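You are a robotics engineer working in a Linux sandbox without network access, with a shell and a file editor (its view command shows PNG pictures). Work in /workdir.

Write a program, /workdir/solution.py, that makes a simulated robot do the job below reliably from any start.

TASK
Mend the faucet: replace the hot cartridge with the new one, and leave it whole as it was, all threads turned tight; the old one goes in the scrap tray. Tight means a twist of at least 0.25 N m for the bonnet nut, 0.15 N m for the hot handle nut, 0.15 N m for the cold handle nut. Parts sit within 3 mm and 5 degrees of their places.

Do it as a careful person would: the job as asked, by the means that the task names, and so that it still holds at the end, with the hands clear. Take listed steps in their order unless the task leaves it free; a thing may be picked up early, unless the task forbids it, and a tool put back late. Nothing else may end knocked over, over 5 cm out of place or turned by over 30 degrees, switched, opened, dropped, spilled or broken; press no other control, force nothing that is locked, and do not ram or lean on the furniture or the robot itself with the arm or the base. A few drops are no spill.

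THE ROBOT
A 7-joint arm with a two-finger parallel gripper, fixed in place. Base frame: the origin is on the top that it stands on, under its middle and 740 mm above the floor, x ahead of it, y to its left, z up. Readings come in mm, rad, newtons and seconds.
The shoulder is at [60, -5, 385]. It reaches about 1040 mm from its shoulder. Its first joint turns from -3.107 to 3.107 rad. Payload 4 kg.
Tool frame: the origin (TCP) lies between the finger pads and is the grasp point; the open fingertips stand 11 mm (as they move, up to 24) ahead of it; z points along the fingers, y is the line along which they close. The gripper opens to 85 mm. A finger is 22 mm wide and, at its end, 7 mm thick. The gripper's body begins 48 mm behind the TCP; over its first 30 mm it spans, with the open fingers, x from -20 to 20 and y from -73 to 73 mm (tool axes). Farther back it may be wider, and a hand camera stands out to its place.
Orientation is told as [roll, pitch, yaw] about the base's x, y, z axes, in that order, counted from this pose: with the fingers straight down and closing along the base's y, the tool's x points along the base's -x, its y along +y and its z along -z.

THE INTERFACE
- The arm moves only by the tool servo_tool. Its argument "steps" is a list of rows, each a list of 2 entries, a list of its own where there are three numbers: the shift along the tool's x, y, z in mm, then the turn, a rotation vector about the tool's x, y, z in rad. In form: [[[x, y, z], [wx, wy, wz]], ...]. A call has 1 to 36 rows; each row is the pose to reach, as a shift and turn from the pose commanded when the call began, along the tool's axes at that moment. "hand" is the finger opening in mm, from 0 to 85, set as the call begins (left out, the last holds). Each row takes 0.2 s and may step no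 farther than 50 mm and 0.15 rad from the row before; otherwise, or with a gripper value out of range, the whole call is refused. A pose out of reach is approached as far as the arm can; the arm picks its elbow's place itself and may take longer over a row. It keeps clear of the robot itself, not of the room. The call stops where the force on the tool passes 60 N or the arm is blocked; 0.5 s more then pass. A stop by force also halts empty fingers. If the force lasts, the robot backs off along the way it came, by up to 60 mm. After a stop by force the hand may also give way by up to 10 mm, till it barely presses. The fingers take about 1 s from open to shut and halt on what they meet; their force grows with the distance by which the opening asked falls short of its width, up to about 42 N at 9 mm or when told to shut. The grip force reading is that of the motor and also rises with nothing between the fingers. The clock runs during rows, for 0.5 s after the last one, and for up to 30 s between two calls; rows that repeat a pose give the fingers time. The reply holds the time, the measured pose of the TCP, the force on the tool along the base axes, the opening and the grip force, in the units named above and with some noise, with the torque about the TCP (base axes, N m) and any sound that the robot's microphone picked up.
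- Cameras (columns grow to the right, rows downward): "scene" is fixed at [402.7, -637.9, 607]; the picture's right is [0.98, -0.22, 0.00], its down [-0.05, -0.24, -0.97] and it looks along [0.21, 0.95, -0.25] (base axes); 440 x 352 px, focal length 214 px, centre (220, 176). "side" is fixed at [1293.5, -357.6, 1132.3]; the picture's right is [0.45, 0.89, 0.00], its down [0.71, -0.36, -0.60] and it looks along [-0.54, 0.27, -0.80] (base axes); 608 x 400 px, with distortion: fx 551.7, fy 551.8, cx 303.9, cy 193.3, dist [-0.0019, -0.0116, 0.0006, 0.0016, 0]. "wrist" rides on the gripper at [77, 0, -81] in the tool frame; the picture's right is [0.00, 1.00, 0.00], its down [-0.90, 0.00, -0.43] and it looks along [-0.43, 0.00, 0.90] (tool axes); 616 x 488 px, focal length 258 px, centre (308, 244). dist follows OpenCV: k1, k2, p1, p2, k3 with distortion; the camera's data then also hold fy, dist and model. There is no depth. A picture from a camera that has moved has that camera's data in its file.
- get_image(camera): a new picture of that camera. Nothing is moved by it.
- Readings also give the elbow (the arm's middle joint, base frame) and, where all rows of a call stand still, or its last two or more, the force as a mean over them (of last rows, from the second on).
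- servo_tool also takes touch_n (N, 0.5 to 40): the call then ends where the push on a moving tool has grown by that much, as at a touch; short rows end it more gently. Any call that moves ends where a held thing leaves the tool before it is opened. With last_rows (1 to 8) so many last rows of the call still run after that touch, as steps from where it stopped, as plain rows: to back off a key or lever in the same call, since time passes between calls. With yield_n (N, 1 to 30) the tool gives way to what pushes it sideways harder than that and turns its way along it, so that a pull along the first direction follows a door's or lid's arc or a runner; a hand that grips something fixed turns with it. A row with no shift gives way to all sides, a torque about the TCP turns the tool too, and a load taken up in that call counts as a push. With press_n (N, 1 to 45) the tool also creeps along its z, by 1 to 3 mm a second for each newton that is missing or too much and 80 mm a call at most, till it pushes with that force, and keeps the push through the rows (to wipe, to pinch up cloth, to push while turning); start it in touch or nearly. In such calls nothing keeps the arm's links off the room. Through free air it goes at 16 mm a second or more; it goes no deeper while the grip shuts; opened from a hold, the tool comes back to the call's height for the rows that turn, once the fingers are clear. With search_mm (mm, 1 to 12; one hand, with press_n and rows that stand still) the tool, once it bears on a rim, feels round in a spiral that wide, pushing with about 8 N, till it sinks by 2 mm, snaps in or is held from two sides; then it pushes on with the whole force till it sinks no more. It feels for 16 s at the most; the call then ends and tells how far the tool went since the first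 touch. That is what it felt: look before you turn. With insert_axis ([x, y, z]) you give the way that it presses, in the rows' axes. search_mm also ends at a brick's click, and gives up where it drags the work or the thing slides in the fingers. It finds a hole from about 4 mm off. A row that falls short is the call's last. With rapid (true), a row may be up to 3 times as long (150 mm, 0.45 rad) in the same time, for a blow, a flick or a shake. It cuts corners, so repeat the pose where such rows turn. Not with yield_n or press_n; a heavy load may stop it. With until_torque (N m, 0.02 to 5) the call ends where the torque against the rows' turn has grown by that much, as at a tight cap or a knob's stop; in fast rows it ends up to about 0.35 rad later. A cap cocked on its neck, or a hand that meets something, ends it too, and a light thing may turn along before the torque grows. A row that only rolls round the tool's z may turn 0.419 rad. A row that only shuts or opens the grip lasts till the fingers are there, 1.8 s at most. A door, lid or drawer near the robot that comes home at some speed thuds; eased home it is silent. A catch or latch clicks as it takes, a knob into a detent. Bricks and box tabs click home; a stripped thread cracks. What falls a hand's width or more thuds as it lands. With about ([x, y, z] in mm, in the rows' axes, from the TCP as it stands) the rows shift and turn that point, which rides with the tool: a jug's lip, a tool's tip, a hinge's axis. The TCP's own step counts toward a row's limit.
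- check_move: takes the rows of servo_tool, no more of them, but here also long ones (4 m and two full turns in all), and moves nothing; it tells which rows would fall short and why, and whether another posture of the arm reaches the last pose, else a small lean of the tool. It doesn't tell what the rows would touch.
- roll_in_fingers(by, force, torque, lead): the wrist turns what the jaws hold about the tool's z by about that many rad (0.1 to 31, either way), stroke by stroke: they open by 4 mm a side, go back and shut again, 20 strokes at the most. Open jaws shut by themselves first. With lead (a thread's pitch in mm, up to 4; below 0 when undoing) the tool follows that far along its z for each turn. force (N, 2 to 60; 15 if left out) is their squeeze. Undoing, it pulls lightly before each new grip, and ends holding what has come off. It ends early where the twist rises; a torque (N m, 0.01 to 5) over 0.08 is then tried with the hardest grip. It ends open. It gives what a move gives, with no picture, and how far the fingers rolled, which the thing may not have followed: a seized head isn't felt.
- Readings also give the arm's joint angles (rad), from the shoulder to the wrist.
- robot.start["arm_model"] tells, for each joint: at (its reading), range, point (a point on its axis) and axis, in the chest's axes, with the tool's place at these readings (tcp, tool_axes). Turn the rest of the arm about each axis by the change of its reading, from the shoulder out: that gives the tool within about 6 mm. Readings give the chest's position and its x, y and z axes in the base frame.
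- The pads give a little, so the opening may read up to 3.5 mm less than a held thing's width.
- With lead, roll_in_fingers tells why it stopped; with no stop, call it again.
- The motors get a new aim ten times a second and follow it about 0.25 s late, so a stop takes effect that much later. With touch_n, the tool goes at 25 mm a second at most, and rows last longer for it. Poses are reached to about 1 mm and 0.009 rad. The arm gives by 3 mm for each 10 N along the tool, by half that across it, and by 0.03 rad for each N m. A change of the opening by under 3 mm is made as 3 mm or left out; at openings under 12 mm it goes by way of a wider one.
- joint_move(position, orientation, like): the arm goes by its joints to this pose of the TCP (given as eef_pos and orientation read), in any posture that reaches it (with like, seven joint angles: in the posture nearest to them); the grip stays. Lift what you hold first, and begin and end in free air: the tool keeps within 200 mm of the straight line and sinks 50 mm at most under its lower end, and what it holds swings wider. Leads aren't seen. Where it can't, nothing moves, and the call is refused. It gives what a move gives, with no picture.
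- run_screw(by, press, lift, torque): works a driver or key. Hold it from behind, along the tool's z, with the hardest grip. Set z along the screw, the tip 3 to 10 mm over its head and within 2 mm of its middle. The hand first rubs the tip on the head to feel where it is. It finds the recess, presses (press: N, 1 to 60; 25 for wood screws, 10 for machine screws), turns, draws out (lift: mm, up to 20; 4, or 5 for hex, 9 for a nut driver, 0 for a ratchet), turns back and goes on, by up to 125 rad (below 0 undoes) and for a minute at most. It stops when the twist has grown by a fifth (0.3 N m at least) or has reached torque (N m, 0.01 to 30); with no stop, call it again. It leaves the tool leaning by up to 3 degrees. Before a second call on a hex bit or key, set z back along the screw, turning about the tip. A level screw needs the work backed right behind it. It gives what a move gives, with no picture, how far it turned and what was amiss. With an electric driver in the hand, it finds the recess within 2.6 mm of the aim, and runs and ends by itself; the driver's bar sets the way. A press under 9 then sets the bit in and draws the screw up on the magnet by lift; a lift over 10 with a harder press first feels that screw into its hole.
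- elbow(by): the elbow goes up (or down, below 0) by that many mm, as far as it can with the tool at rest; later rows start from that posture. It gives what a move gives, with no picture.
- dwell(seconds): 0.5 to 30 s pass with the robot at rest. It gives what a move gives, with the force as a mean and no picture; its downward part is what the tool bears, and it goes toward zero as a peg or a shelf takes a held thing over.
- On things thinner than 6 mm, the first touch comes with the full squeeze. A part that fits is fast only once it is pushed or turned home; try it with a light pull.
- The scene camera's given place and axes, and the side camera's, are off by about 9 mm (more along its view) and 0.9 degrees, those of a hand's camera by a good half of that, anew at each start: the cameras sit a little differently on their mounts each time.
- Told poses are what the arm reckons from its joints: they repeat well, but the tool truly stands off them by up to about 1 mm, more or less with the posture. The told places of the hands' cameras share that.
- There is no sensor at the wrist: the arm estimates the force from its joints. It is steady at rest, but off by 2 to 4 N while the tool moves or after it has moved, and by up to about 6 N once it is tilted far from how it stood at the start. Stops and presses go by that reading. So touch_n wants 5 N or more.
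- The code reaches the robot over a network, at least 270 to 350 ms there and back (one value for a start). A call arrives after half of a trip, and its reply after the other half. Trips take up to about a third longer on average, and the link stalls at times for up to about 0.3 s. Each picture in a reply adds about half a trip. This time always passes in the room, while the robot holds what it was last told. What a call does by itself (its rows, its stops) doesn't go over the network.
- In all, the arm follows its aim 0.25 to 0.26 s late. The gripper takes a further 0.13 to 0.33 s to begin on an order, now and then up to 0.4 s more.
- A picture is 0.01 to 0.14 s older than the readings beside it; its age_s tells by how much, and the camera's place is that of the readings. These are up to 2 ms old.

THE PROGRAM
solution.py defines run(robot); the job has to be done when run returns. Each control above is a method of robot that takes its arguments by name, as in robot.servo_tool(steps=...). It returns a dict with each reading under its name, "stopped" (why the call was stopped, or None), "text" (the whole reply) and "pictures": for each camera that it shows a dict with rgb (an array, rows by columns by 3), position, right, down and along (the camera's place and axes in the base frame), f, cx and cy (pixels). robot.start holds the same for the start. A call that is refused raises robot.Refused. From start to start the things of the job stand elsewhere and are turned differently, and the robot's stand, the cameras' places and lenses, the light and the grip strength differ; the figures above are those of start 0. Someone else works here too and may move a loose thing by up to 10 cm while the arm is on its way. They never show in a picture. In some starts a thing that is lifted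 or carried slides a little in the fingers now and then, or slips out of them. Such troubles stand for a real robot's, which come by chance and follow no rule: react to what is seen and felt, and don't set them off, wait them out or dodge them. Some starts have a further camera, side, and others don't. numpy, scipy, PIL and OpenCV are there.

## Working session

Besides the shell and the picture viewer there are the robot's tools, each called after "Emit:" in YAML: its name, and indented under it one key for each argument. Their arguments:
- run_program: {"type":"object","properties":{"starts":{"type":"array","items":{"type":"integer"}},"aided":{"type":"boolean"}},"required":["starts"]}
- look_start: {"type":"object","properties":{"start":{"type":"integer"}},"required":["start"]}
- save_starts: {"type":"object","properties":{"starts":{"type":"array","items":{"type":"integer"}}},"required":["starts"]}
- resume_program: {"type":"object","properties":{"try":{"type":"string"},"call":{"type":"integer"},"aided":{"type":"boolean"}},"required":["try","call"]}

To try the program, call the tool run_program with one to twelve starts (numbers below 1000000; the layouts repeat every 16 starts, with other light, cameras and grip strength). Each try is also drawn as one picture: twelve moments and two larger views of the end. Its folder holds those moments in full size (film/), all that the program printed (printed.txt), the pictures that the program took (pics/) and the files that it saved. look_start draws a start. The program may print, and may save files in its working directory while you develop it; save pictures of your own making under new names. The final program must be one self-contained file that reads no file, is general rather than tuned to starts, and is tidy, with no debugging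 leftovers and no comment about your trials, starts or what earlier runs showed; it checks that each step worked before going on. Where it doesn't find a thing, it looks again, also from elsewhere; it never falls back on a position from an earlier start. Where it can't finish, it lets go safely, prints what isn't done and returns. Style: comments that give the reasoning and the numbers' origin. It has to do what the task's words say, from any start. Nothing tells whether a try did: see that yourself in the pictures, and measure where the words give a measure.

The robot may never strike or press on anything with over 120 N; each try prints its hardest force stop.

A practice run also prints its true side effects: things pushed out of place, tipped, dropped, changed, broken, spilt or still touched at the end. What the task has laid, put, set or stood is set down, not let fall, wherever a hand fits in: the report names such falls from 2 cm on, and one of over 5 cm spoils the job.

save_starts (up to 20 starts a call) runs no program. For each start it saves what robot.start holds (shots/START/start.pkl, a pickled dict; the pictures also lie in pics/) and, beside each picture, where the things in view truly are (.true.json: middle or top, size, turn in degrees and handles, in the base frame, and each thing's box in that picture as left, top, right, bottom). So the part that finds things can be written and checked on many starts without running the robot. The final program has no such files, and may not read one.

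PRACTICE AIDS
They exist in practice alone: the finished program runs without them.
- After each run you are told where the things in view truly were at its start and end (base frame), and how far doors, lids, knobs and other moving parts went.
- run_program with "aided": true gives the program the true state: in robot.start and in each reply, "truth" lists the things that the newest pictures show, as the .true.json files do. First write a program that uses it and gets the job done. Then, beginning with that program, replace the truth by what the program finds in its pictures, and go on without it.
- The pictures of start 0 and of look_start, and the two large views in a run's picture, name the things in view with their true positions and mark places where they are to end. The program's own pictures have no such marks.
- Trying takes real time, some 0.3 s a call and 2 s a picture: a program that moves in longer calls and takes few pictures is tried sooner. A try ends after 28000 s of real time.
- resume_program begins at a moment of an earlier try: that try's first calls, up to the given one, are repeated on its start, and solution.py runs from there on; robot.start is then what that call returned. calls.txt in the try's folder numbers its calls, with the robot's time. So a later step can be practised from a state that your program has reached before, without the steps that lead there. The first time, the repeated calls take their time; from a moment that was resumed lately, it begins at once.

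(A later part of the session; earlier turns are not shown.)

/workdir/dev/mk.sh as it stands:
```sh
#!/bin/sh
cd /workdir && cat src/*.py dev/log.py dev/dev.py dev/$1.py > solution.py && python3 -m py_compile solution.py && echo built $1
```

```bash
cd /workdir && cat dev/tail.py; python3 dev/tail.py 070_start217 340 366 "hot cartridge" | cut -c1-230; ls runs/070_start217
```

```text
import sys,pickle,numpy as np
# tail.py run from to [truth name]
L=pickle.load(open(f'/workdir/runs/{sys.argv[1]}/log.pkl','rb'))['log']
a,b=int(sys.argv[2]),int(sys.argv[3]); name=sys.argv[4] if len(sys.argv)>4 else None
if a<0: a+=len(L)+1; b=len(L)
for e in L[a-1:b]:
    t=[(t['centre'],t['tilt'],t['yaw']) for t in e.get('truth') or [] if t['name']==name]
    if 'eef_pos' in e and len(t)>1: t=[min(t,key=lambda x:np.linalg.norm(np.array(x[0][:2])-e['eef_pos'][:2]))]
    st=[s for s in e['stack'] if s not in('servo','follow','glide','<lambda>','carry','picture')][:2]
    if 'eef_pos' in e: print(e['n'],e['time'],'/'.join(st),e['rows'],e['args'] or '',e['eef_pos'],'F',e['contact_force'],'Tz',e['wrist_torque'][2],'o',e['opening'],*t,(e['stopped'] or '')[:110],e.get('sound',''))
    else: print(e['n'],'pic',e['tag'],*t)
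340 717.8 rigged/grip 1 {'hand': 32.0} [309.5, 278.1, 96.0] F [0.5, 0.2, 0.1] Tz 0.1 o 32.0 ([329.0, 263.0, 11.0], 90, 15.0)  
341 719.8 rigged/travel 6  [317.9, 271.2, 85.6] F [-0.3, -0.1, -1.6] Tz -0.1 o 32.0 ([329.0, 263.0, 11.0], 90, 15.0)  
342 721.8 rigged/travel 6  [328.4, 262.2, 68.1] F [-0.7, -1.1, -0.3] Tz 0.04 o 32.0 ([329.0, 263.0, 11.0], 90, 15.0)  
343 724.2 mind_elbow/travel 0 {'by': 300} [328.5, 261.8, 67.9] F [0.5, -1.2, -0.6] Tz -0.11 o 32.0 ([329.0, 263.0, 11.0], 90, 15.0)  
344 725.6 rigged/travel 3  [330.3, 260.0, 64.7] F [0.7, 0.7, -0.4] Tz -0.15 o 32.0 ([329.0, 263.0, 11.0], 90, 15.0)  
345 726.9 rigged/line 2  [329.8, 258.7, 60.4] F [0.7, -0.4, 0.1] Tz -0.06 o 32.0 ([329.0, 263.0, 11.0], 90, 15.0)  
346 729.8 rigged/feel 10 {'touch_n': 8} [332.6, 249.8, 28.8] F [0.0, -0.4, 1.1] Tz 0.03 o 32.0 ([329.0, 263.0, 11.0], 90, 15.0)  
347 731.2 rigged/grip 1 {'hand': 0.0} [332.8, 249.4, 29.0] F [-0.3, -1.0, 0.5] Tz 0.0 o 21.6 ([329.0, 263.0, 11.0], 90, 15.0)  
348 733.8 rigged/lift_off 6  [341.1, 244.6, 48.8] F [0.3, -0.3, -1.7] Tz -0.25 o 21.6 ([338.0, 259.0, 31.0], 90, 15.0)  
349 735.9 rigged/lift_off 6  [341.3, 244.4, 92.1] F [0.4, -0.9, -1.4] Tz -0.09 o 21.6 ([338.0, 258.0, 74.0], 90, 15.0)  
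350 pic  ([338.0, 258.0, 74.0], 90, 15.0)
351 738.6 rigged/travel 6  [341.4, 244.7, 192.2] F [0.2, -1.2, -2.2] Tz -0.07 o 21.6 ([338.0, 259.0, 174.0], 90, 14.0)  
352 740.7 rigged/travel 6  [386.3, 275.6, 211.5] F [0.1, -0.4, -2.2] Tz -0.01 o 21.6 ([380.0, 289.0, 194.0], 89, 26.0)  
353 742.7 rigged/travel 6  [464.3, 322.5, 211.6] F [-1.1, -0.5, -1.2] Tz 0.12 o 21.6 ([454.0, 334.0, 194.0], 87, 46.0)  
354 744.8 rigged/travel 6  [546.4, 363.2, 210.9] F [0.6, -1.5, -2.0] Tz -0.14 o 21.6 ([534.0, 372.0, 194.0], 87, 62.0)  
355 746.8 rigged/travel 6  [632.2, 397.1, 210.4] F [-0.4, -1.2, -1.3] Tz 0.02 o 21.6 ([618.0, 402.0, 193.0], 88, 77.0)  
356 748.8 rigged/travel 6  [720.4, 425.0, 210.0] F [-0.7, -0.7, -1.4] Tz -0.23 o 21.6 ([706.0, 425.0, 192.0], 90, 90.0)  
357 750.9 rigged/travel 6  [725.0, 427.5, 119.9] F [0.6, -0.6, -1.0] Tz -0.24 o 21.6 ([711.0, 427.0, 102.0], 90, 90.0)  
358 752.1 rigged/travel 2  [724.8, 428.5, 101.8] F [0.1, -1.5, -1.3] Tz 0.13 o 21.6 ([711.0, 429.0, 84.0], 90, 90.0)  
359 pic  ([711.0, 429.0, 84.0], 90, 90.0)
360 pic  ([711.0, 429.0, 85.0], 90, 89.0)
361 755.0 rigged/travel 6  [730.6, 431.8, 72.8] F [0.9, -1.4, -1.6] Tz -0.14 o 21.6 ([717.0, 432.0, 55.0], 91, 88.0)  
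362 756.2 rigged/line 2  [730.6, 431.9, 67.6] F [1.0, -1.0, -0.6] Tz 0.02 o 21.6 ([717.0, 432.0, 49.0], 91, 88.0)  
363 761.5 rigged/feel 22 {'touch_n': 6.0} [730.7, 432.9, 33.0] F [1.2, -0.8, -0.1] Tz 0.2 o 21.6 ([717.0, 433.0, 15.0], 91, 88.0) stopped in row 22: the force on the tool changed by as much as was asked; the commanded pose now lie
364 763.0 rigged/grip 1 {'hand': 32.0} [730.0, 431.6, 33.0] F [0.6, -0.8, -1.2] Tz 0.17 o 32.4 ([717.0, 433.0, 15.0], 90, 89.0)  
365 764.8 rigged/line 5  [718.6, 431.8, 68.1] F [0.1, -0.9, -1.3] Tz -0.23 o 32.4 ([717.0, 433.0, 15.0], 90, 89.0)  
366 pic  ([717.0, 433.0, 15.0], 90, 89.0)
calls.txt
film
film.png
log.pkl
pics
printed.txt
solution.py
```

```bash
cd /workdir && sed -i 's/^SEED=2;/SEED=3;/' dev/t15.py && sh dev/mk.sh t15 && awk 'length>120{print FILENAME": "FNR}' src/*.py
```

```text
built t15
```

Emit:
run_program:
  starts: [236,237,238,239,240,241,242,243]
  aided: true

```text
start 236: the program ran to its end; ended at 1191 s after 475 calls; force stops 0; side effects: none; picture: runs/079_start236/film.png
truly, at the start (base frame, mm): new cartridge middle [807.0, 15.0, 40.0], turned -129.0 degrees; trim bell middle [449.0, 40.0, 83.0], turned 0.0 degrees; cross handle middle [449.0, 40.0, 121.0], turned 0.0 degrees; trim bell middle [651.0, 40.0, 83.0], turned 0.0 degrees; cross handle middle [651.0, 40.0, 121.0], turned 0.0 degrees; hot handle nut middle [449.0, 40.0, 135.0], turned 0.0 degrees; cold handle nut middle [651.0, 40.0, 135.0], turned 0.0 degrees; scrap tray inside top [872.0, 134.0, 4.0], turned -25.0 degrees; leaflet middle [472.0, 316.0, 133.0], turned 5.0 degrees
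truly, at the end (base frame, mm): new cartridge middle [449.0, 40.0, 95.0], turned -122.0 degrees; trim bell middle [449.0, 40.0, 83.0], turned 0.0 degrees; cross handle middle [449.0, 40.0, 121.0], turned 0.0 degrees; trim bell middle [651.0, 40.0, 83.0], turned 0.0 degrees; cross handle middle [651.0, 40.0, 121.0], turned 0.0 degrees; hot handle nut middle [449.0, 40.0, 135.0], turned -19.0 degrees; cold handle nut middle [651.0, 40.0, 135.0], turned -1.0 degrees; hot cartridge middle [831.0, 125.0, 44.0], turned 0.0 degrees; scrap tray inside top [872.0, 134.0, 4.0], turned -25.0 degrees; scrap tray middle [872.0, 134.0, 14.0], turned -25.0 degrees; leaflet middle [472.0, 316.0, 133.0], turned 5.0 degrees
   200 search new cartridge from [270, 121, 42] at ([292, 88, 39], 0) calls 12 
  225 on new cartridge -2.3
  268 examine bonnet nut off [0.0, -0.0, 5.0] t 0 vs 0 0.49 349
   256 search bonnet nut from [0, 0, 141] at ([0, 0, 79], 0) calls 12 
  366 in hand trim bell off [-0.0, -0.0, 0.0] t 0 vs 0 moved -0.9 0.38
   390 search handle nut from None at ([-69, 97, 7], 0) calls 12 
  390 TRACK LOST handle nut [-8.87, 0.18, 1.0]
The faucet is mended.
calls 475 cpu 89

start 237: the program ran to its end; ended at 1862 s after 719 calls; force stops 0; side effects: none; picture: runs/079_start237/film.png
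truly, at the start (base frame, mm): new cartridge middle [777.0, -176.0, 40.0], turned 97.0 degrees; trim bell middle [499.0, -60.0, 83.0], turned 0.0 degrees; cross handle middle [499.0, -60.0, 121.0], turned 0.0 degrees; trim bell middle [701.0, -60.0, 83.0], turned 0.0 degrees; cross handle middle [701.0, -60.0, 121.0], turned 0.0 degrees; hot handle nut middle [499.0, -60.0, 135.0], turned 0.0 degrees; cold handle nut middle [701.0, -60.0, 135.0], turned 0.0 degrees; scrap tray inside top [848.0, 26.0, 4.0], turned -69.0 degrees; leaflet middle [457.0, 281.0, 133.0], turned 6.0 degrees
truly, at the end (base frame, mm): new cartridge middle [499.0, -60.0, 95.0], turned 97.0 degrees; trim bell middle [499.0, -61.0, 83.0], turned -36.0 degrees; cross handle middle [499.0, -59.0, 121.0], turned 0.0 degrees; trim bell middle [701.0, -60.0, 83.0], turned 0.0 degrees; cross handle middle [701.0, -60.0, 121.0], turned 0.0 degrees; hot handle nut middle [499.0, -60.0, 135.0], turned 150.0 degrees; cold handle nut middle [701.0, -60.0, 135.0], turned -5.0 degrees; hot cartridge middle [852.0, 25.0, 15.0], turned 98.0 degrees; scrap tray inside top [848.0, 26.0, 4.0], turned -69.0 degrees; scrap tray middle [848.0, 26.0, 14.0], turned -69.0 degrees
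   75 search handle nut from [-36, 26, 180] at ([-124, 163, 7], 180) calls 12 
   118 drop trim bell z 75 closed to 12.7
   122 search trim bell from [0, 0, 75] at ([1, 0, 82], 1) calls 12 
   199 search bonnet nut from [-145, -31, 128] at ([-125, -76, 19], 90) calls 12 
   230 search old cartridge from [0, 0, 162] at ([-71, 107, 11], 90) calls 12 
  334 park bonnet nut 90 -> 0
   345 search bonnet nut from [-64, -49, 128] at ([-145, 10, 19], 90) calls 15 
  374 park bonnet nut 90 -> 0
While fitting the bonnet nut: it slipped out of the fingers.
   380 search bonnet nut from None at ([-112, -52, 14], 0) calls 12 
While fitting the trim bell: it slipped out of the fingers.
   454 search trim bell from None at ([8, 96, 24], 91) calls 12 
  479 park trim bell 91 -> 90
  500 park trim bell 91 -> 0
While fitting the trim bell: it slipped out of the fingers.
   527 search trim bell from None at ([179, 130, 24], 91) calls 12 
  554 park trim bell 91 -> 0
  612 park handle nut 180 -> 90
  639 park handle nut 90 -> 0
The faucet is mended.
calls 719 cpu 218

start 238: the program ran to its end; ended at 1823 s after 721 calls; force stops 0; side effects: faucet hot bonnet was dropped, not set down; faucet hot bell was dropped, not set down; faucet worn cartridge was dropped, not set down; picture: runs/079_start238/film.png
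truly, at the start (base frame, mm): new cartridge middle [789.0, -155.0, 40.0], turned -132.0 degrees; trim bell middle [399.0, -60.0, 83.0], turned 0.0 degrees; cross handle middle [399.0, -60.0, 121.0], turned 0.0 degrees; trim bell middle [601.0, -60.0, 83.0], turned 0.0 degrees; cross handle middle [601.0, -60.0, 121.0], turned 0.0 degrees; hot handle nut middle [399.0, -60.0, 135.0], turned 0.0 degrees; cold handle nut middle [601.0, -60.0, 135.0], turned 0.0 degrees; scrap tray inside top [793.0, 104.0, 4.0], turned -22.0 degrees; leaflet middle [439.0, 260.0, 133.0], turned -19.0 degrees
truly, at the end (base frame, mm): new cartridge middle [400.0, -60.0, 95.0], turned -133.0 degrees; trim bell middle [399.0, -61.0, 83.0], turned -104.0 degrees; cross handle middle [399.0, -60.0, 121.0], turned 1.0 degrees; trim bell middle [601.0, -60.0, 83.0], turned 0.0 degrees; cross handle middle [601.0, -60.0, 121.0], turned 0.0 degrees; hot handle nut middle [399.0, -60.0, 135.0], turned -2.0 degrees; cold handle nut middle [601.0, -60.0, 135.0], turned -5.0 degrees; scrap tray inside top [793.0, 104.0, 4.0], turned -22.0 degrees; scrap tray middle [793.0, 104.0, 14.0], turned -22.0 degrees; leaflet middle [441.0, 266.0, 133.0], turned -18.0 degrees
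   95 search cross handle from [5, 149, 75] at ([11, 200, 7], 0) calls 12 
   174 search bonnet nut from [-25, 119, 180] at ([33, 69, 15], 180) calls 12 
   205 search old cartridge from [169, 41, 211] at ([129, 149, 11], 90) calls 12 
   303 search bonnet nut from [28, 78, 63] at ([33, 78, 15], 180) calls 12 
  327 park bonnet nut 180 -> 180
  346 park bonnet nut 180 -> 180
  367 park bonnet nut 180 -> 90
  392 park bonnet nut 90 -> 90
  412 park bonnet nut 90 -> 0
   490 search trim bell from [0, 0, 183] at ([162, 77, 24], 91) calls 12 
  515 park trim bell 91 -> 90
  533 park trim bell 91 -> 90
  553 park trim bell 91 -> 0
   599 search cross handle from [0, 0, 141] at ([0, 0, 121], 0) calls 12 
  625 in hand cross handle off [0.0, -0.0, -1.0] t 0 vs 0 moved 1.0 0.52
   644 search handle nut from [-86, 149, 83] at ([-63, 151, 7], 0) calls 12 
The faucet is mended.
calls 721 cpu 250

start 239: the program ran to its end; ended at 1846 s after 748 calls; force stops 0; side effects: faucet hot bell was dropped, not set down; faucet hot handle was dropped, not set down; picture: runs/079_start239/film.png
truly, at the start (base frame, mm): new cartridge middle [828.0, -96.0, 40.0], turned -131.0 degrees; trim bell middle [399.0, -10.0, 83.0], turned 0.0 degrees; cross handle middle [399.0, -10.0, 121.0], turned 0.0 degrees; trim bell middle [601.0, -10.0, 83.0], turned 0.0 degrees; cross handle middle [601.0, -10.0, 121.0], turned 0.0 degrees; hot handle nut middle [399.0, -10.0, 135.0], turned 0.0 degrees; cold handle nut middle [601.0, -10.0, 135.0], turned 0.0 degrees; scrap tray inside top [760.0, 91.0, 4.0], turned 172.0 degrees; leaflet middle [416.0, 238.0, 133.0], turned 8.0 degrees; scrap tray middle [760.0, 91.0, 14.0], turned 172.0 degrees
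truly, at the end (base frame, mm): new cartridge middle [399.0, -10.0, 95.0], turned -127.0 degrees; trim bell middle [399.0, -10.0, 83.0], turned 169.0 degrees; cross handle middle [399.0, -10.0, 121.0], turned -1.0 degrees; trim bell middle [601.0, -10.0, 83.0], turned 0.0 degrees; cross handle middle [601.0, -10.0, 121.0], turned 0.0 degrees; hot handle nut middle [399.0, -10.0, 135.0], turned -54.0 degrees; cold handle nut middle [601.0, -10.0, 135.0], turned -1.0 degrees; hot cartridge middle [782.0, 79.0, 44.0], turned -6.0 degrees; scrap tray inside top [761.0, 92.0, 4.0], turned 172.0 degrees; scrap tray middle [761.0, 92.0, 14.0], turned 172.0 degrees; leaflet middle [415.0, 242.0, 133.0], turned 8.0 degrees
   95 search cross handle from [317, -18, 200] at ([354, 129, 11], 180) calls 12 
   127 search trim bell from [9, 13, 180] at ([-1, 0, 81], 1) calls 12 
  298 examine bonnet nut off [0.0, 0.0, 4.0] t 0 vs 0 0.54 406
   286 search bonnet nut from [0, 0, 124] at ([0, 0, 80], 0) calls 12 
  340 in hand bonnet nut off [1.0, 0.0, -1.0] t 0 vs 0 moved 1.7 0.40
While fitting the bonnet nut: it has slid in the fingers.
   420 search trim bell from [13, 42, 183] at ([6, 110, 27], 134) calls 12 
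  445 park trim bell 134 -> 90
  472 park trim bell 91 -> 0
While fitting the trim bell: it slipped out of the fingers.
   477 search trim bell from None at ([172, -104, 24], 91) calls 12 
  503 park trim bell 91 -> 0
  546 park cross handle 180 -> 180
  567 park cross handle 180 -> 76
   611 search handle nut from [-84, 86, 54] at ([-96, 61, 7], 0) calls 12 
While fitting the handle nut: the arm was stopped in free air: out of reach.
   626 search handle nut from None at ([-96, 61, 7], 0) calls 14 
   643 search handle nut from None at ([-192, 76, 7], 0) calls 12 
  643 TRACK LOST handle nut [-33.58, 0.09, 1.0]
The faucet is mended.
calls 748 cpu 218

start 240: the program ran to its end; ended at 1344 s after 544 calls; force stops 0; side effects: none; picture: runs/079_start240/film.png
truly, at the start (base frame, mm): new cartridge middle [747.0, 84.0, 40.0], turned 94.0 degrees; trim bell middle [449.0, 40.0, 83.0], turned 0.0 degrees; cross handle middle [449.0, 40.0, 121.0], turned 0.0 degrees; trim bell middle [651.0, 40.0, 83.0], turned 0.0 degrees; cross handle middle [651.0, 40.0, 121.0], turned 0.0 degrees; hot handle nut middle [449.0, 40.0, 135.0], turned 0.0 degrees; cold handle nut middle [651.0, 40.0, 135.0], turned 0.0 degrees; scrap tray inside top [894.0, 72.0, 4.0], turned 15.0 degrees; leaflet middle [370.0, 375.0, 133.0], turned 15.0 degrees
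truly, at the end (base frame, mm): new cartridge middle [449.0, 40.0, 95.0], turned 94.0 degrees; trim bell middle [449.0, 39.0, 83.0], turned 24.0 degrees; cross handle middle [449.0, 40.0, 121.0], turned 1.0 degrees; trim bell middle [651.0, 40.0, 83.0], turned 0.0 degrees; cross handle middle [651.0, 40.0, 121.0], turned 0.0 degrees; hot handle nut middle [449.0, 40.0, 135.0], turned -16.0 degrees; cold handle nut middle [651.0, 40.0, 135.0], turned 0.0 degrees; hot cartridge middle [880.0, 67.0, 44.0], turned 0.0 degrees; scrap tray inside top [894.0, 72.0, 4.0], turned 15.0 degrees; scrap tray middle [894.0, 72.0, 14.0], turned 15.0 degrees
   75 search handle nut from [-11, 10, 180] at ([0, 0, 136], 0) calls 12 
   286 search bonnet nut from [-129, -3, 183] at ([-29, -128, 14], 0) calls 12 
   362 search trim bell from [8, 83, 183] at ([27, 111, 24], 91) calls 12 
  386 park trim bell 91 -> 90
  392 track trim bell off [0.0, -3.0, 0.0] t 90 vs 90 0.44 shown 1.00
  406 park trim bell 91 -> 0
   449 search cross handle from [-19, 51, 168] at ([-27, 149, 7], 0) calls 12 
The faucet is mended.
calls 544 cpu 106

start 241: the program ran to its end; ended at 1817 s after 866 calls; force stops 0; side effects: none; picture: runs/079_start241/film.png
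truly, at the start (base frame, mm): new cartridge middle [786.0, -204.0, 40.0], turned -87.0 degrees; trim bell middle [449.0, -110.0, 83.0], turned 0.0 degrees; cross handle middle [449.0, -110.0, 121.0], turned 0.0 degrees; trim bell middle [651.0, -110.0, 83.0], turned 0.0 degrees; cross handle middle [651.0, -110.0, 121.0], turned 0.0 degrees; hot handle nut middle [449.0, -110.0, 135.0], turned 0.0 degrees; cold handle nut middle [651.0, -110.0, 135.0], turned 0.0 degrees; scrap tray inside top [828.0, 33.0, 4.0], turned 7.0 degrees; leaflet middle [468.0, 242.0, 133.0], turned 18.0 degrees
truly, at the end (base frame, mm): new cartridge middle [449.0, -110.0, 95.0], turned -62.0 degrees; trim bell middle [449.0, -110.0, 83.0], turned -1.0 degrees; cross handle middle [449.0, -110.0, 121.0], turned -1.0 degrees; trim bell middle [651.0, -110.0, 83.0], turned 0.0 degrees; cross handle middle [651.0, -110.0, 121.0], turned 0.0 degrees; hot handle nut middle [449.0, -110.0, 135.0], turned -21.0 degrees; cold handle nut middle [651.0, -110.0, 135.0], turned -5.0 degrees; hot cartridge middle [792.0, 43.0, 44.0], turned 0.0 degrees; scrap tray inside top [828.0, 33.0, 4.0], turned 7.0 degrees; scrap tray middle [828.0, 33.0, 14.0], turned 7.0 degrees
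  214 examine bonnet nut off [-1.0, 0.0, -4.0] t 0 vs 0 0.52 369
   189 search bonnet nut from [0, 0, 126] at ([0, 0, 88], 0) calls 25 
   320 search new cartridge from [330, -55, 60] at ([366, -20, 11], 90) calls 25 
  356 make room new cartridge [366.0, -20.0, 11.0]
  367 rake new cartridge 90 want 100 gain 95 of 96
  390 park new cartridge 90 -> 90
  433 park new cartridge 90 -> 90
  466 park new cartridge 90 -> 0
   540 search bonnet nut from [-85, 147, 183] at ([-110, 187, 15], 180) calls 25 
  587 park bonnet nut 180 -> 90
  630 park bonnet nut 90 -> 90
  664 park bonnet nut 90 -> 0
The faucet is mended.
calls 866 cpu 142

start 242: the program ran to its end; ended at 1719 s after 699 calls; force stops 0; side effects: none; picture: runs/079_start242/film.png
truly, at the start (base frame, mm): new cartridge middle [679.0, -39.0, 40.0], turned -18.0 degrees; trim bell middle [399.0, 40.0, 83.0], turned 0.0 degrees; cross handle middle [399.0, 40.0, 121.0], turned 0.0 degrees; trim bell middle [601.0, 40.0, 83.0], turned 0.0 degrees; cross handle middle [601.0, 40.0, 121.0], turned 0.0 degrees; hot handle nut middle [399.0, 40.0, 135.0], turned 0.0 degrees; cold handle nut middle [601.0, 40.0, 135.0], turned 0.0 degrees; scrap tray inside top [820.0, 87.0, 4.0], turned -32.0 degrees
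truly, at the end (base frame, mm): new cartridge middle [399.0, 40.0, 95.0], turned -17.0 degrees; trim bell middle [399.0, 40.0, 83.0], turned 14.0 degrees; cross handle middle [399.0, 40.0, 121.0], turned 90.0 degrees; trim bell middle [601.0, 40.0, 83.0], turned 0.0 degrees; cross handle middle [601.0, 40.0, 121.0], turned 0.0 degrees; hot handle nut middle [399.0, 40.0, 135.0], turned -141.0 degrees; cold handle nut middle [601.0, 40.0, 135.0], turned -6.0 degrees; hot cartridge middle [818.0, 74.0, 15.0], turned 90.0 degrees; scrap tray inside top [821.0, 87.0, 4.0], turned -32.0 degrees; scrap tray middle [821.0, 87.0, 14.0], turned -32.0 degrees
   75 search handle nut from [-59, 66, 180] at ([-44, 123, 7], 180) calls 12 
While taking off the trim bell: it slipped out of the fingers.
   121 search trim bell from None at ([359, 138, 24], 91) calls 12 
   175 drop bonnet nut z 111 closed to 4.3
  191 examine bonnet nut off [0.0, -0.0, 3.0] t 0 vs 0 0.59 433
   179 search bonnet nut from [0, 0, 111] at ([0, 0, 81], 0) calls 12 
   265 search old cartridge from [236, 22, 209] at ([267, 174, 11], 90) calls 12 
  391 park trim bell 91 -> 90
  403 EXAMINE NO trim bell off [20.0, -1.0, -3.0] t 90 vs 134 0.19 43
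   403 search trim bell from None at ([332, 189, 24], 91) calls 12 
While fitting the trim bell: it slipped out of the fingers.
   432 search trim bell from None at ([334, 207, 24], 91) calls 12 
  456 park trim bell 91 -> 90
  476 park trim bell 91 -> 0
   524 search cross handle from [-59, 67, 166] at ([-66, 72, 7], 0) calls 12 
  587 park handle nut 180 -> 90
  613 park handle nut 90 -> 0
The faucet is mended.
calls 699 cpu 162

start 243: the program ran to its end; ended at 1362 s after 520 calls; force stops 0; side effects: faucet worn cartridge was dropped, not set down; faucet hot bell was dropped, not set down; faucet hot bonnet was dropped, not set down; picture: runs/079_start243/film.png
truly, at the start (base frame, mm): new cartridge middle [710.0, -22.0, 40.0], turned 145.0 degrees; trim bell middle [399.0, 40.0, 83.0], turned 0.0 degrees; cross handle middle [399.0, 40.0, 121.0], turned 0.0 degrees; trim bell middle [601.0, 40.0, 83.0], turned 0.0 degrees; cross handle middle [601.0, 40.0, 121.0], turned 0.0 degrees; hot handle nut middle [399.0, 40.0, 135.0], turned 0.0 degrees; cold handle nut middle [601.0, 40.0, 135.0], turned 0.0 degrees; scrap tray inside top [814.0, 170.0, 4.0], turned 2.0 degrees
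truly, at the end (base frame, mm): 
   76 search handle nut from [-69, 76, 180] at ([-55, 67, 7], 0) calls 12 
   125 search trim bell from [14, 49, 180] at ([138, 268, 24], 91) calls 12 
   185 search bonnet nut from [22, 161, 180] at ([69, 190, 15], 180) calls 12 
  228 EXAMINE NO old cartridge [728.0, 185.0, 15.0] t 90 0.26 97
   216 search old cartridge from [101, 27, 212] at ([328, 143, 11], 90) calls 24 
  246 examine old cartridge off [-0.0, -3.0, -4.0] t 90 vs 90 0.27 102
While scrapping the old cartridge: the arm was stopped in free air: out of reach.
  267 park old cartridge 66 -> 90
While scrapping the old cartridge: it slipped out of the fingers.
   276 search old cartridge from None at ([-189, 225, 11], 90) calls 12 
While scrapping the old cartridge: the arm was stopped in free air: out of reach.
While scrapping the old cartridge: the arm was stopped in free air: out of reach.
  306 park old cartridge 90 -> 90
While scrapping the old cartridge: the fingers met something on their way to it.
   342 search old cartridge from None at ([-191, 195, 11], 90) calls 12 
While scrapping the old cartridge: the fingers met something on their way to it.
   370 search old cartridge from None at ([-191, 195, 11], 90) calls 12 
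While scrapping the old cartridge: the fingers met something on their way to it.
   398 search old cartridge from None at ([-191, 195, 11], 90) calls 12 
While scrapping the old cartridge: the fingers met something on their way to it.
   430 search old cartridge from None at ([-191, 195, 11], 90) calls 12 
While scrapping the old cartridge: the fingers met something on their way to it.
   458 search old cartridge from None at ([-190, 195, 11], 90) calls 12 
While scrapping the old cartridge: the fingers met something on their way to it.
   487 search old cartridge from None at ([-191, 195, 11], 90) calls 12 
While scrapping the old cartridge: the fingers met something on their way to it.
Stopped: twelve attempts went wrong. Not done: scrapping the old cartridge, fitting the new cartridge, fitting the bonnet nut, fitting the trim bell, fitting the cross handle, fitting the handle nut, checking the cold handle nut.
calls 518 cpu 261
```

```bash
cd /workdir; python3 dev/tail.py 079_start243 246 345 "hot cartridge" | grep -v -E "pic|look" | cut -c1-210 | sed 's/rigged\///' | grep -v "travel.*o 2[0-9]\.. (\[2" | head -70
```

```text
247 582.7 grip 1 {'hand': 46.0} [730.3, 163.7, 96.2] F [0.0, 0.3, -1.2] Tz -0.02 o 46.0 ([728.0, 182.0, 11.0], 90, 176.0)  
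248 584.9 travel 7  [726.5, 161.2, 64.6] F [1.0, -1.0, -1.5] Tz 0.14 o 46.0 ([728.0, 182.0, 11.0], 90, 176.0)  
249 586.0 line 2  [726.9, 161.2, 60.4] F [0.2, -0.6, -0.9] Tz 0.13 o 46.0 ([728.0, 182.0, 11.0], 90, 176.0)  
250 588.6 feel 9 {'touch_n': 8} [727.1, 166.1, 32.1] F [0.3, -1.4, 0.7] Tz 0.08 o 46.0 ([728.0, 182.0, 11.0], 90, 176.0)  
251 594.4 grip 1 {'hand': 0.0} [727.1, 165.8, 32.8] F [0.7, -1.5, 1.8] Tz 0.07 o 24.8 ([726.0, 182.0, 11.0], 90, 176.0)  
252 598.0 lift_off 12  [716.7, 165.2, 94.5] F [2.2, -0.5, -3.2] Tz -0.05 o 24.8 ([716.0, 182.0, 72.0], 90, 177.0)  
253 602.6 travel 19  [791.5, 172.4, 102.6] F [1.5, -0.1, -3.7] Tz -0.03 o 24.8 ([808.0, 173.0, 80.0], 90, 86.0)  
255 607.7 travel 19  [798.1, 37.1, 321.2] F [1.5, -0.2, -3.3] Tz -0.08 o 24.8 ([815.0, 40.0, 300.0], 88, 89.0)  
257 611.9 travel 15  [799.3, 225.1, 321.6] F [1.5, 0.5, -2.7] Tz -0.07 o 24.8 ([817.0, 233.0, 301.0], 82, 94.0)  
259 617.4 travel 21  [549.5, 39.1, 340.2] F [2.1, 1.4, -2.7] Tz -0.04 o 24.8 ([564.0, 42.0, 316.0], 94, 100.0)  
261 621.7 travel 15  [548.5, 239.6, 339.4] F [2.0, 0.4, -2.4] Tz 0.05 o 24.4  
263 627.4 travel 22  [411.6, -288.8, 381.0] F [1.5, -0.1, -2.0] Tz 0.01 o 24.4  
264 633.7 travel 22  [-39.3, -53.5, 377.2] F [-18.4, -0.9, -8.6] Tz 0.16 o 24.4  
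265 636.4 travel 10  [-7.8, -132.7, 382.0] F [1.0, 0.4, -4.2] Tz -0.16 o 24.4  
266 639.2 wait/persist 0 {'seconds': 2} [-7.8, -132.6, 382.0] F [0.9, 0.4, -4.2] Tz -0.14 o 24.4  
267 642.4 lift_off 10  [-14.2, -136.3, 444.9] F [0.6, 1.6, -3.5] Tz -0.29 o 24.4  
268 644.1 unfold 2  [-14.2, -135.9, 420.2] F [0.3, 0.9, -3.5] Tz -0.2 o 24.4  
269 653.1 unfold/travel 0 {'position': [508.1806840079123, 40.42368714256406, 420.0], 'orientation': [0, 0, -3.0516409824101345], 'like': [0.08995167117965919, 0.3, 0, 1.5, 0, 1.3, 0]} [508.1, 40.8, 419.1] F [0
270 658.3 travel 22  [286.9, 218.0, 157.2] F [1.8, -0.3, -2.3] Tz 0.02 o 24.4  
271 660.9 travel 9  [207.7, 207.6, 66.7] F [1.4, -0.1, -1.3] Tz 0.02 o 3.2  
272 662.1 line 2  [205.3, 210.4, 63.4] F [2.3, -0.1, -0.8] Tz -0.06 o 3.2  
273 664.8 feel 22 {'touch_n': 6.0} [205.3, 211.1, 49.1] F [1.2, -0.3, -0.3] Tz 0.06 o 2.9 stopped in row 10: the force on the tool changed by as much as was asked; the commanded pose now lies on the r 
274 667.6 wait/persist 0 {'seconds': 2} [205.4, 210.7, 49.1] F [1.8, -0.1, -0.6] Tz 0.04 o 2.9  
275 668.9 grip 1 {'hand': 22.9} [205.3, 210.7, 49.0] F [1.6, -0.2, -0.8] Tz 0.04 o 22.8  
276 670.9 line 6  [199.2, 212.4, 93.5] F [0.7, -1.0, -0.8] Tz -0.18 o 22.8  
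277 673.8 travel 10  [214.9, 206.2, 194.7] F [1.2, -0.1, -0.2] Tz 0.04 o 22.8  
281 682.7 travel 16  [199.0, 217.7, 194.3] F [2.0, 0.6, -0.2] Tz -0.02 o 22.8  
283 700.0 travel 11  [250.2, 236.8, 85.1] F [1.8, 0.2, 0.2] Tz 0.22 o 22.8  
285 705.0 travel 19  [205.4, 254.3, 125.3] F [1.5, -0.9, -0.8] Tz -0.1 o 22.8  
287 710.1 travel 19  [235.2, 259.6, 123.3] F [0.5, -0.7, 0.2] Tz 0.09 o 22.8  
293 724.8 travel 19  [250.2, 237.2, 85.0] F [1.1, -1.4, 0.5] Tz 0.06 o 22.8  
295 729.1 grip 1 {'hand': 32.0} [250.4, 237.3, 85.0] F [1.1, -1.4, 0.5] Tz 0.05 o 32.0  
296 734.3 travel 22  [198.0, 253.9, 59.1] F [0.9, 0.3, -0.6] Tz 0.04 o 32.0  
297 735.5 line 2  [198.1, 253.8, 55.7] F [0.3, -0.2, -0.9] Tz 0.12 o 32.0  
298 737.9 feel 8 {'touch_n': 8} [196.3, 249.2, 28.7] F [0.5, -0.4, -0.5] Tz 0.09 o 32.0  
299 739.2 grip 1 {'hand': 0.0} [196.4, 249.3, 29.0] F [0.7, 0.2, -0.7] Tz 0.04 o 22.0  
300 745.6 lift_off 15  [197.4, 237.1, 31.2] F [1.6, 1.2, -0.8] Tz 0.0 o 22.0  
301 747.0 lift_off 3  [196.9, 248.6, 31.5] F [1.6, -0.5, -0.8] Tz 0.02 o 22.0  
302 749.8 wait/persist 0 {'seconds': 2} [196.9, 248.6, 31.3] F [1.6, -0.5, -0.7] Tz 0.03 o 22.0  
303 752.3 lift_off 15  [198.4, 234.3, 34.3] F [0.4, 1.4, -1.6] Tz -0.01 o 22.0  
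304 753.7 lift_off 3  [196.7, 248.8, 34.4] F [0.9, 0.7, -1.3] Tz 0.05 o 22.0  
305 756.5 wait/persist 0 {'seconds': 2} [196.6, 248.8, 34.3] F [0.9, 0.6, -1.3] Tz 0.05 o 22.0  
306 760.1 lift_off 12  [202.8, 251.2, 98.6] F [1.5, 1.2, -2.4] Tz -0.14 o 22.0  
307 764.0 unfold 14  [228.8, 303.0, 420.0] F [2.1, -0.5, -2.8] Tz -0.08 o 21.6  
308 769.5 travel 22  [206.9, 222.1, 68.0] F [1.3, 1.6, -0.7] Tz 0.05 o 21.6  
309 770.6 travel 2  [207.2, 222.3, 68.2] F [1.3, 1.5, -0.6] Tz 0.04 o 21.6  
310 774.6 unfold 16  [230.4, 274.5, 420.3] F [1.7, -0.3, -0.7] Tz -0.14 o 21.6  
311 780.1 travel 22  [205.9, 222.9, 68.0] F [1.3, 0.8, -1.5] Tz 0.1 o 21.6  
312 781.3 travel 2  [206.3, 223.1, 68.4] F [1.3, 0.9, -1.6] Tz 0.08 o 21.6  
313 782.4 line 2  [205.4, 222.5, 62.7] F [1.2, 1.0, -1.6] Tz 0.1 o 21.6  
314 783.6 line 2  [205.9, 222.6, 63.8] F [0.8, 1.1, -2.0] Tz 0.02 o 21.6  
315 786.0 feel 22 {'touch_n': 6.0} [205.9, 222.1, 53.3] F [1.2, 2.7, -0.7] Tz 0.08 o 21.6 stopped in row 8: the force on the tool changed by as much as was asked; the commanded pose now lies on the ro 
316 787.3 grip 1 {'hand': 32.0} [205.7, 221.6, 53.2] F [0.7, 1.7, -0.7] Tz 0.05 o 32.4  
317 789.1 line 5  [201.6, 224.4, 84.9] F [2.0, 0.6, -1.3] Tz -0.18 o 32.4  
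319 793.8 unfold 15  [224.6, 279.2, 420.2] F [0.9, 1.2, -1.6] Tz -0.19 o 32.4 ([207.0, 234.0, 11.0], 90, -93.0)  
320 807.0 unfold/travel 0 {'position': [508.1806840079123, 40.42368714256406, 420.0], 'orientation': [0, 0, -3.0516409824101345], 'like': [0.08995167117965919, 0.3, 0, 1.5, 0, 1.3, 0]} [508.4, 40.3, 420.0] F [1
321 812.2 travel 22  [288.2, 234.0, 188.7] F [1.9, 0.8, 0.0] Tz 0.16 o 32.4 ([207.0, 234.0, 11.0], 90, -93.0)  
322 815.0 travel 10  [191.0, 244.6, 96.7] F [1.7, 0.8, -1.0] Tz 0.01 o 32.4 ([207.0, 234.0, 11.0], 90, -93.0)  
324 819.4 travel 16  [199.7, 214.7, 96.3] F [1.1, 0.4, -0.9] Tz -0.05 o 32.4 ([207.0, 234.0, 11.0], 90, -93.0)  
326 823.8 travel 16  [231.2, 217.5, 96.5] F [1.7, 1.0, -1.2] Tz 0.01 o 32.4 ([207.0, 234.0, 11.0], 90, -93.0)  
328 828.7 travel 5  [231.2, 217.6, 96.5] F [2.0, 1.1, -1.3] Tz 0.03 o 32.4  
330 833.1 travel 16  [199.9, 213.9, 96.5] F [2.2, 0.3, -1.2] Tz 0.0 o 32.4  
332 837.5 travel 16  [190.7, 244.3, 96.2] F [2.7, -0.6, -1.6] Tz -0.06 o 32.4 ([207.0, 234.0, 11.0], 90, -93.0)  
336 845.6 grip 1 {'hand': 46.0} [190.8, 244.3, 96.2] F [2.7, -0.4, -1.7] Tz -0.06 o 46.4 ([207.0, 234.0, 11.0], 90, -93.0)  
337 848.2 travel 9  [184.2, 235.9, 60.7] F [1.4, 0.2, 0.2] Tz 0.06 o 46.4 ([207.0, 234.0, 11.0], 90, -93.0)  
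338 849.4 line 2  [184.1, 235.8, 56.8] F [2.0, 0.2, 0.2] Tz 0.06 o 46.4 ([207.0, 234.0, 11.0], 90, -93.0)  
339 851.0 feel 9 {'touch_n': 8} [185.6, 235.8, 49.7] F [1.3, -0.1, 0.3] Tz -0.04 o 46.4 ([207.0, 234.0, 11.0], 90, -93.0) stopped in row 4: the force on the tool changed by as much as was asked; the comm
340 853.8 wait/persist 0 {'seconds': 2} [185.6, 235.8, 49.8] F [1.4, -0.1, 0.6] Tz -0.08 o 46.4 ([207.0, 234.0, 11.0], 90, -93.0)  
341 855.1 grip 1 {'hand': 66.4} [185.6, 235.7, 49.8] F [1.4, 0.1, 0.3] Tz -0.07 o 66.4 ([207.0, 234.0, 11.0], 90, -93.0)  
342 857.1 line 6  [178.9, 236.2, 94.4] F [0.8, -0.4, -1.2] Tz -0.13 o 66.4 ([207.0, 234.0, 11.0], 90, -93.0)  
```

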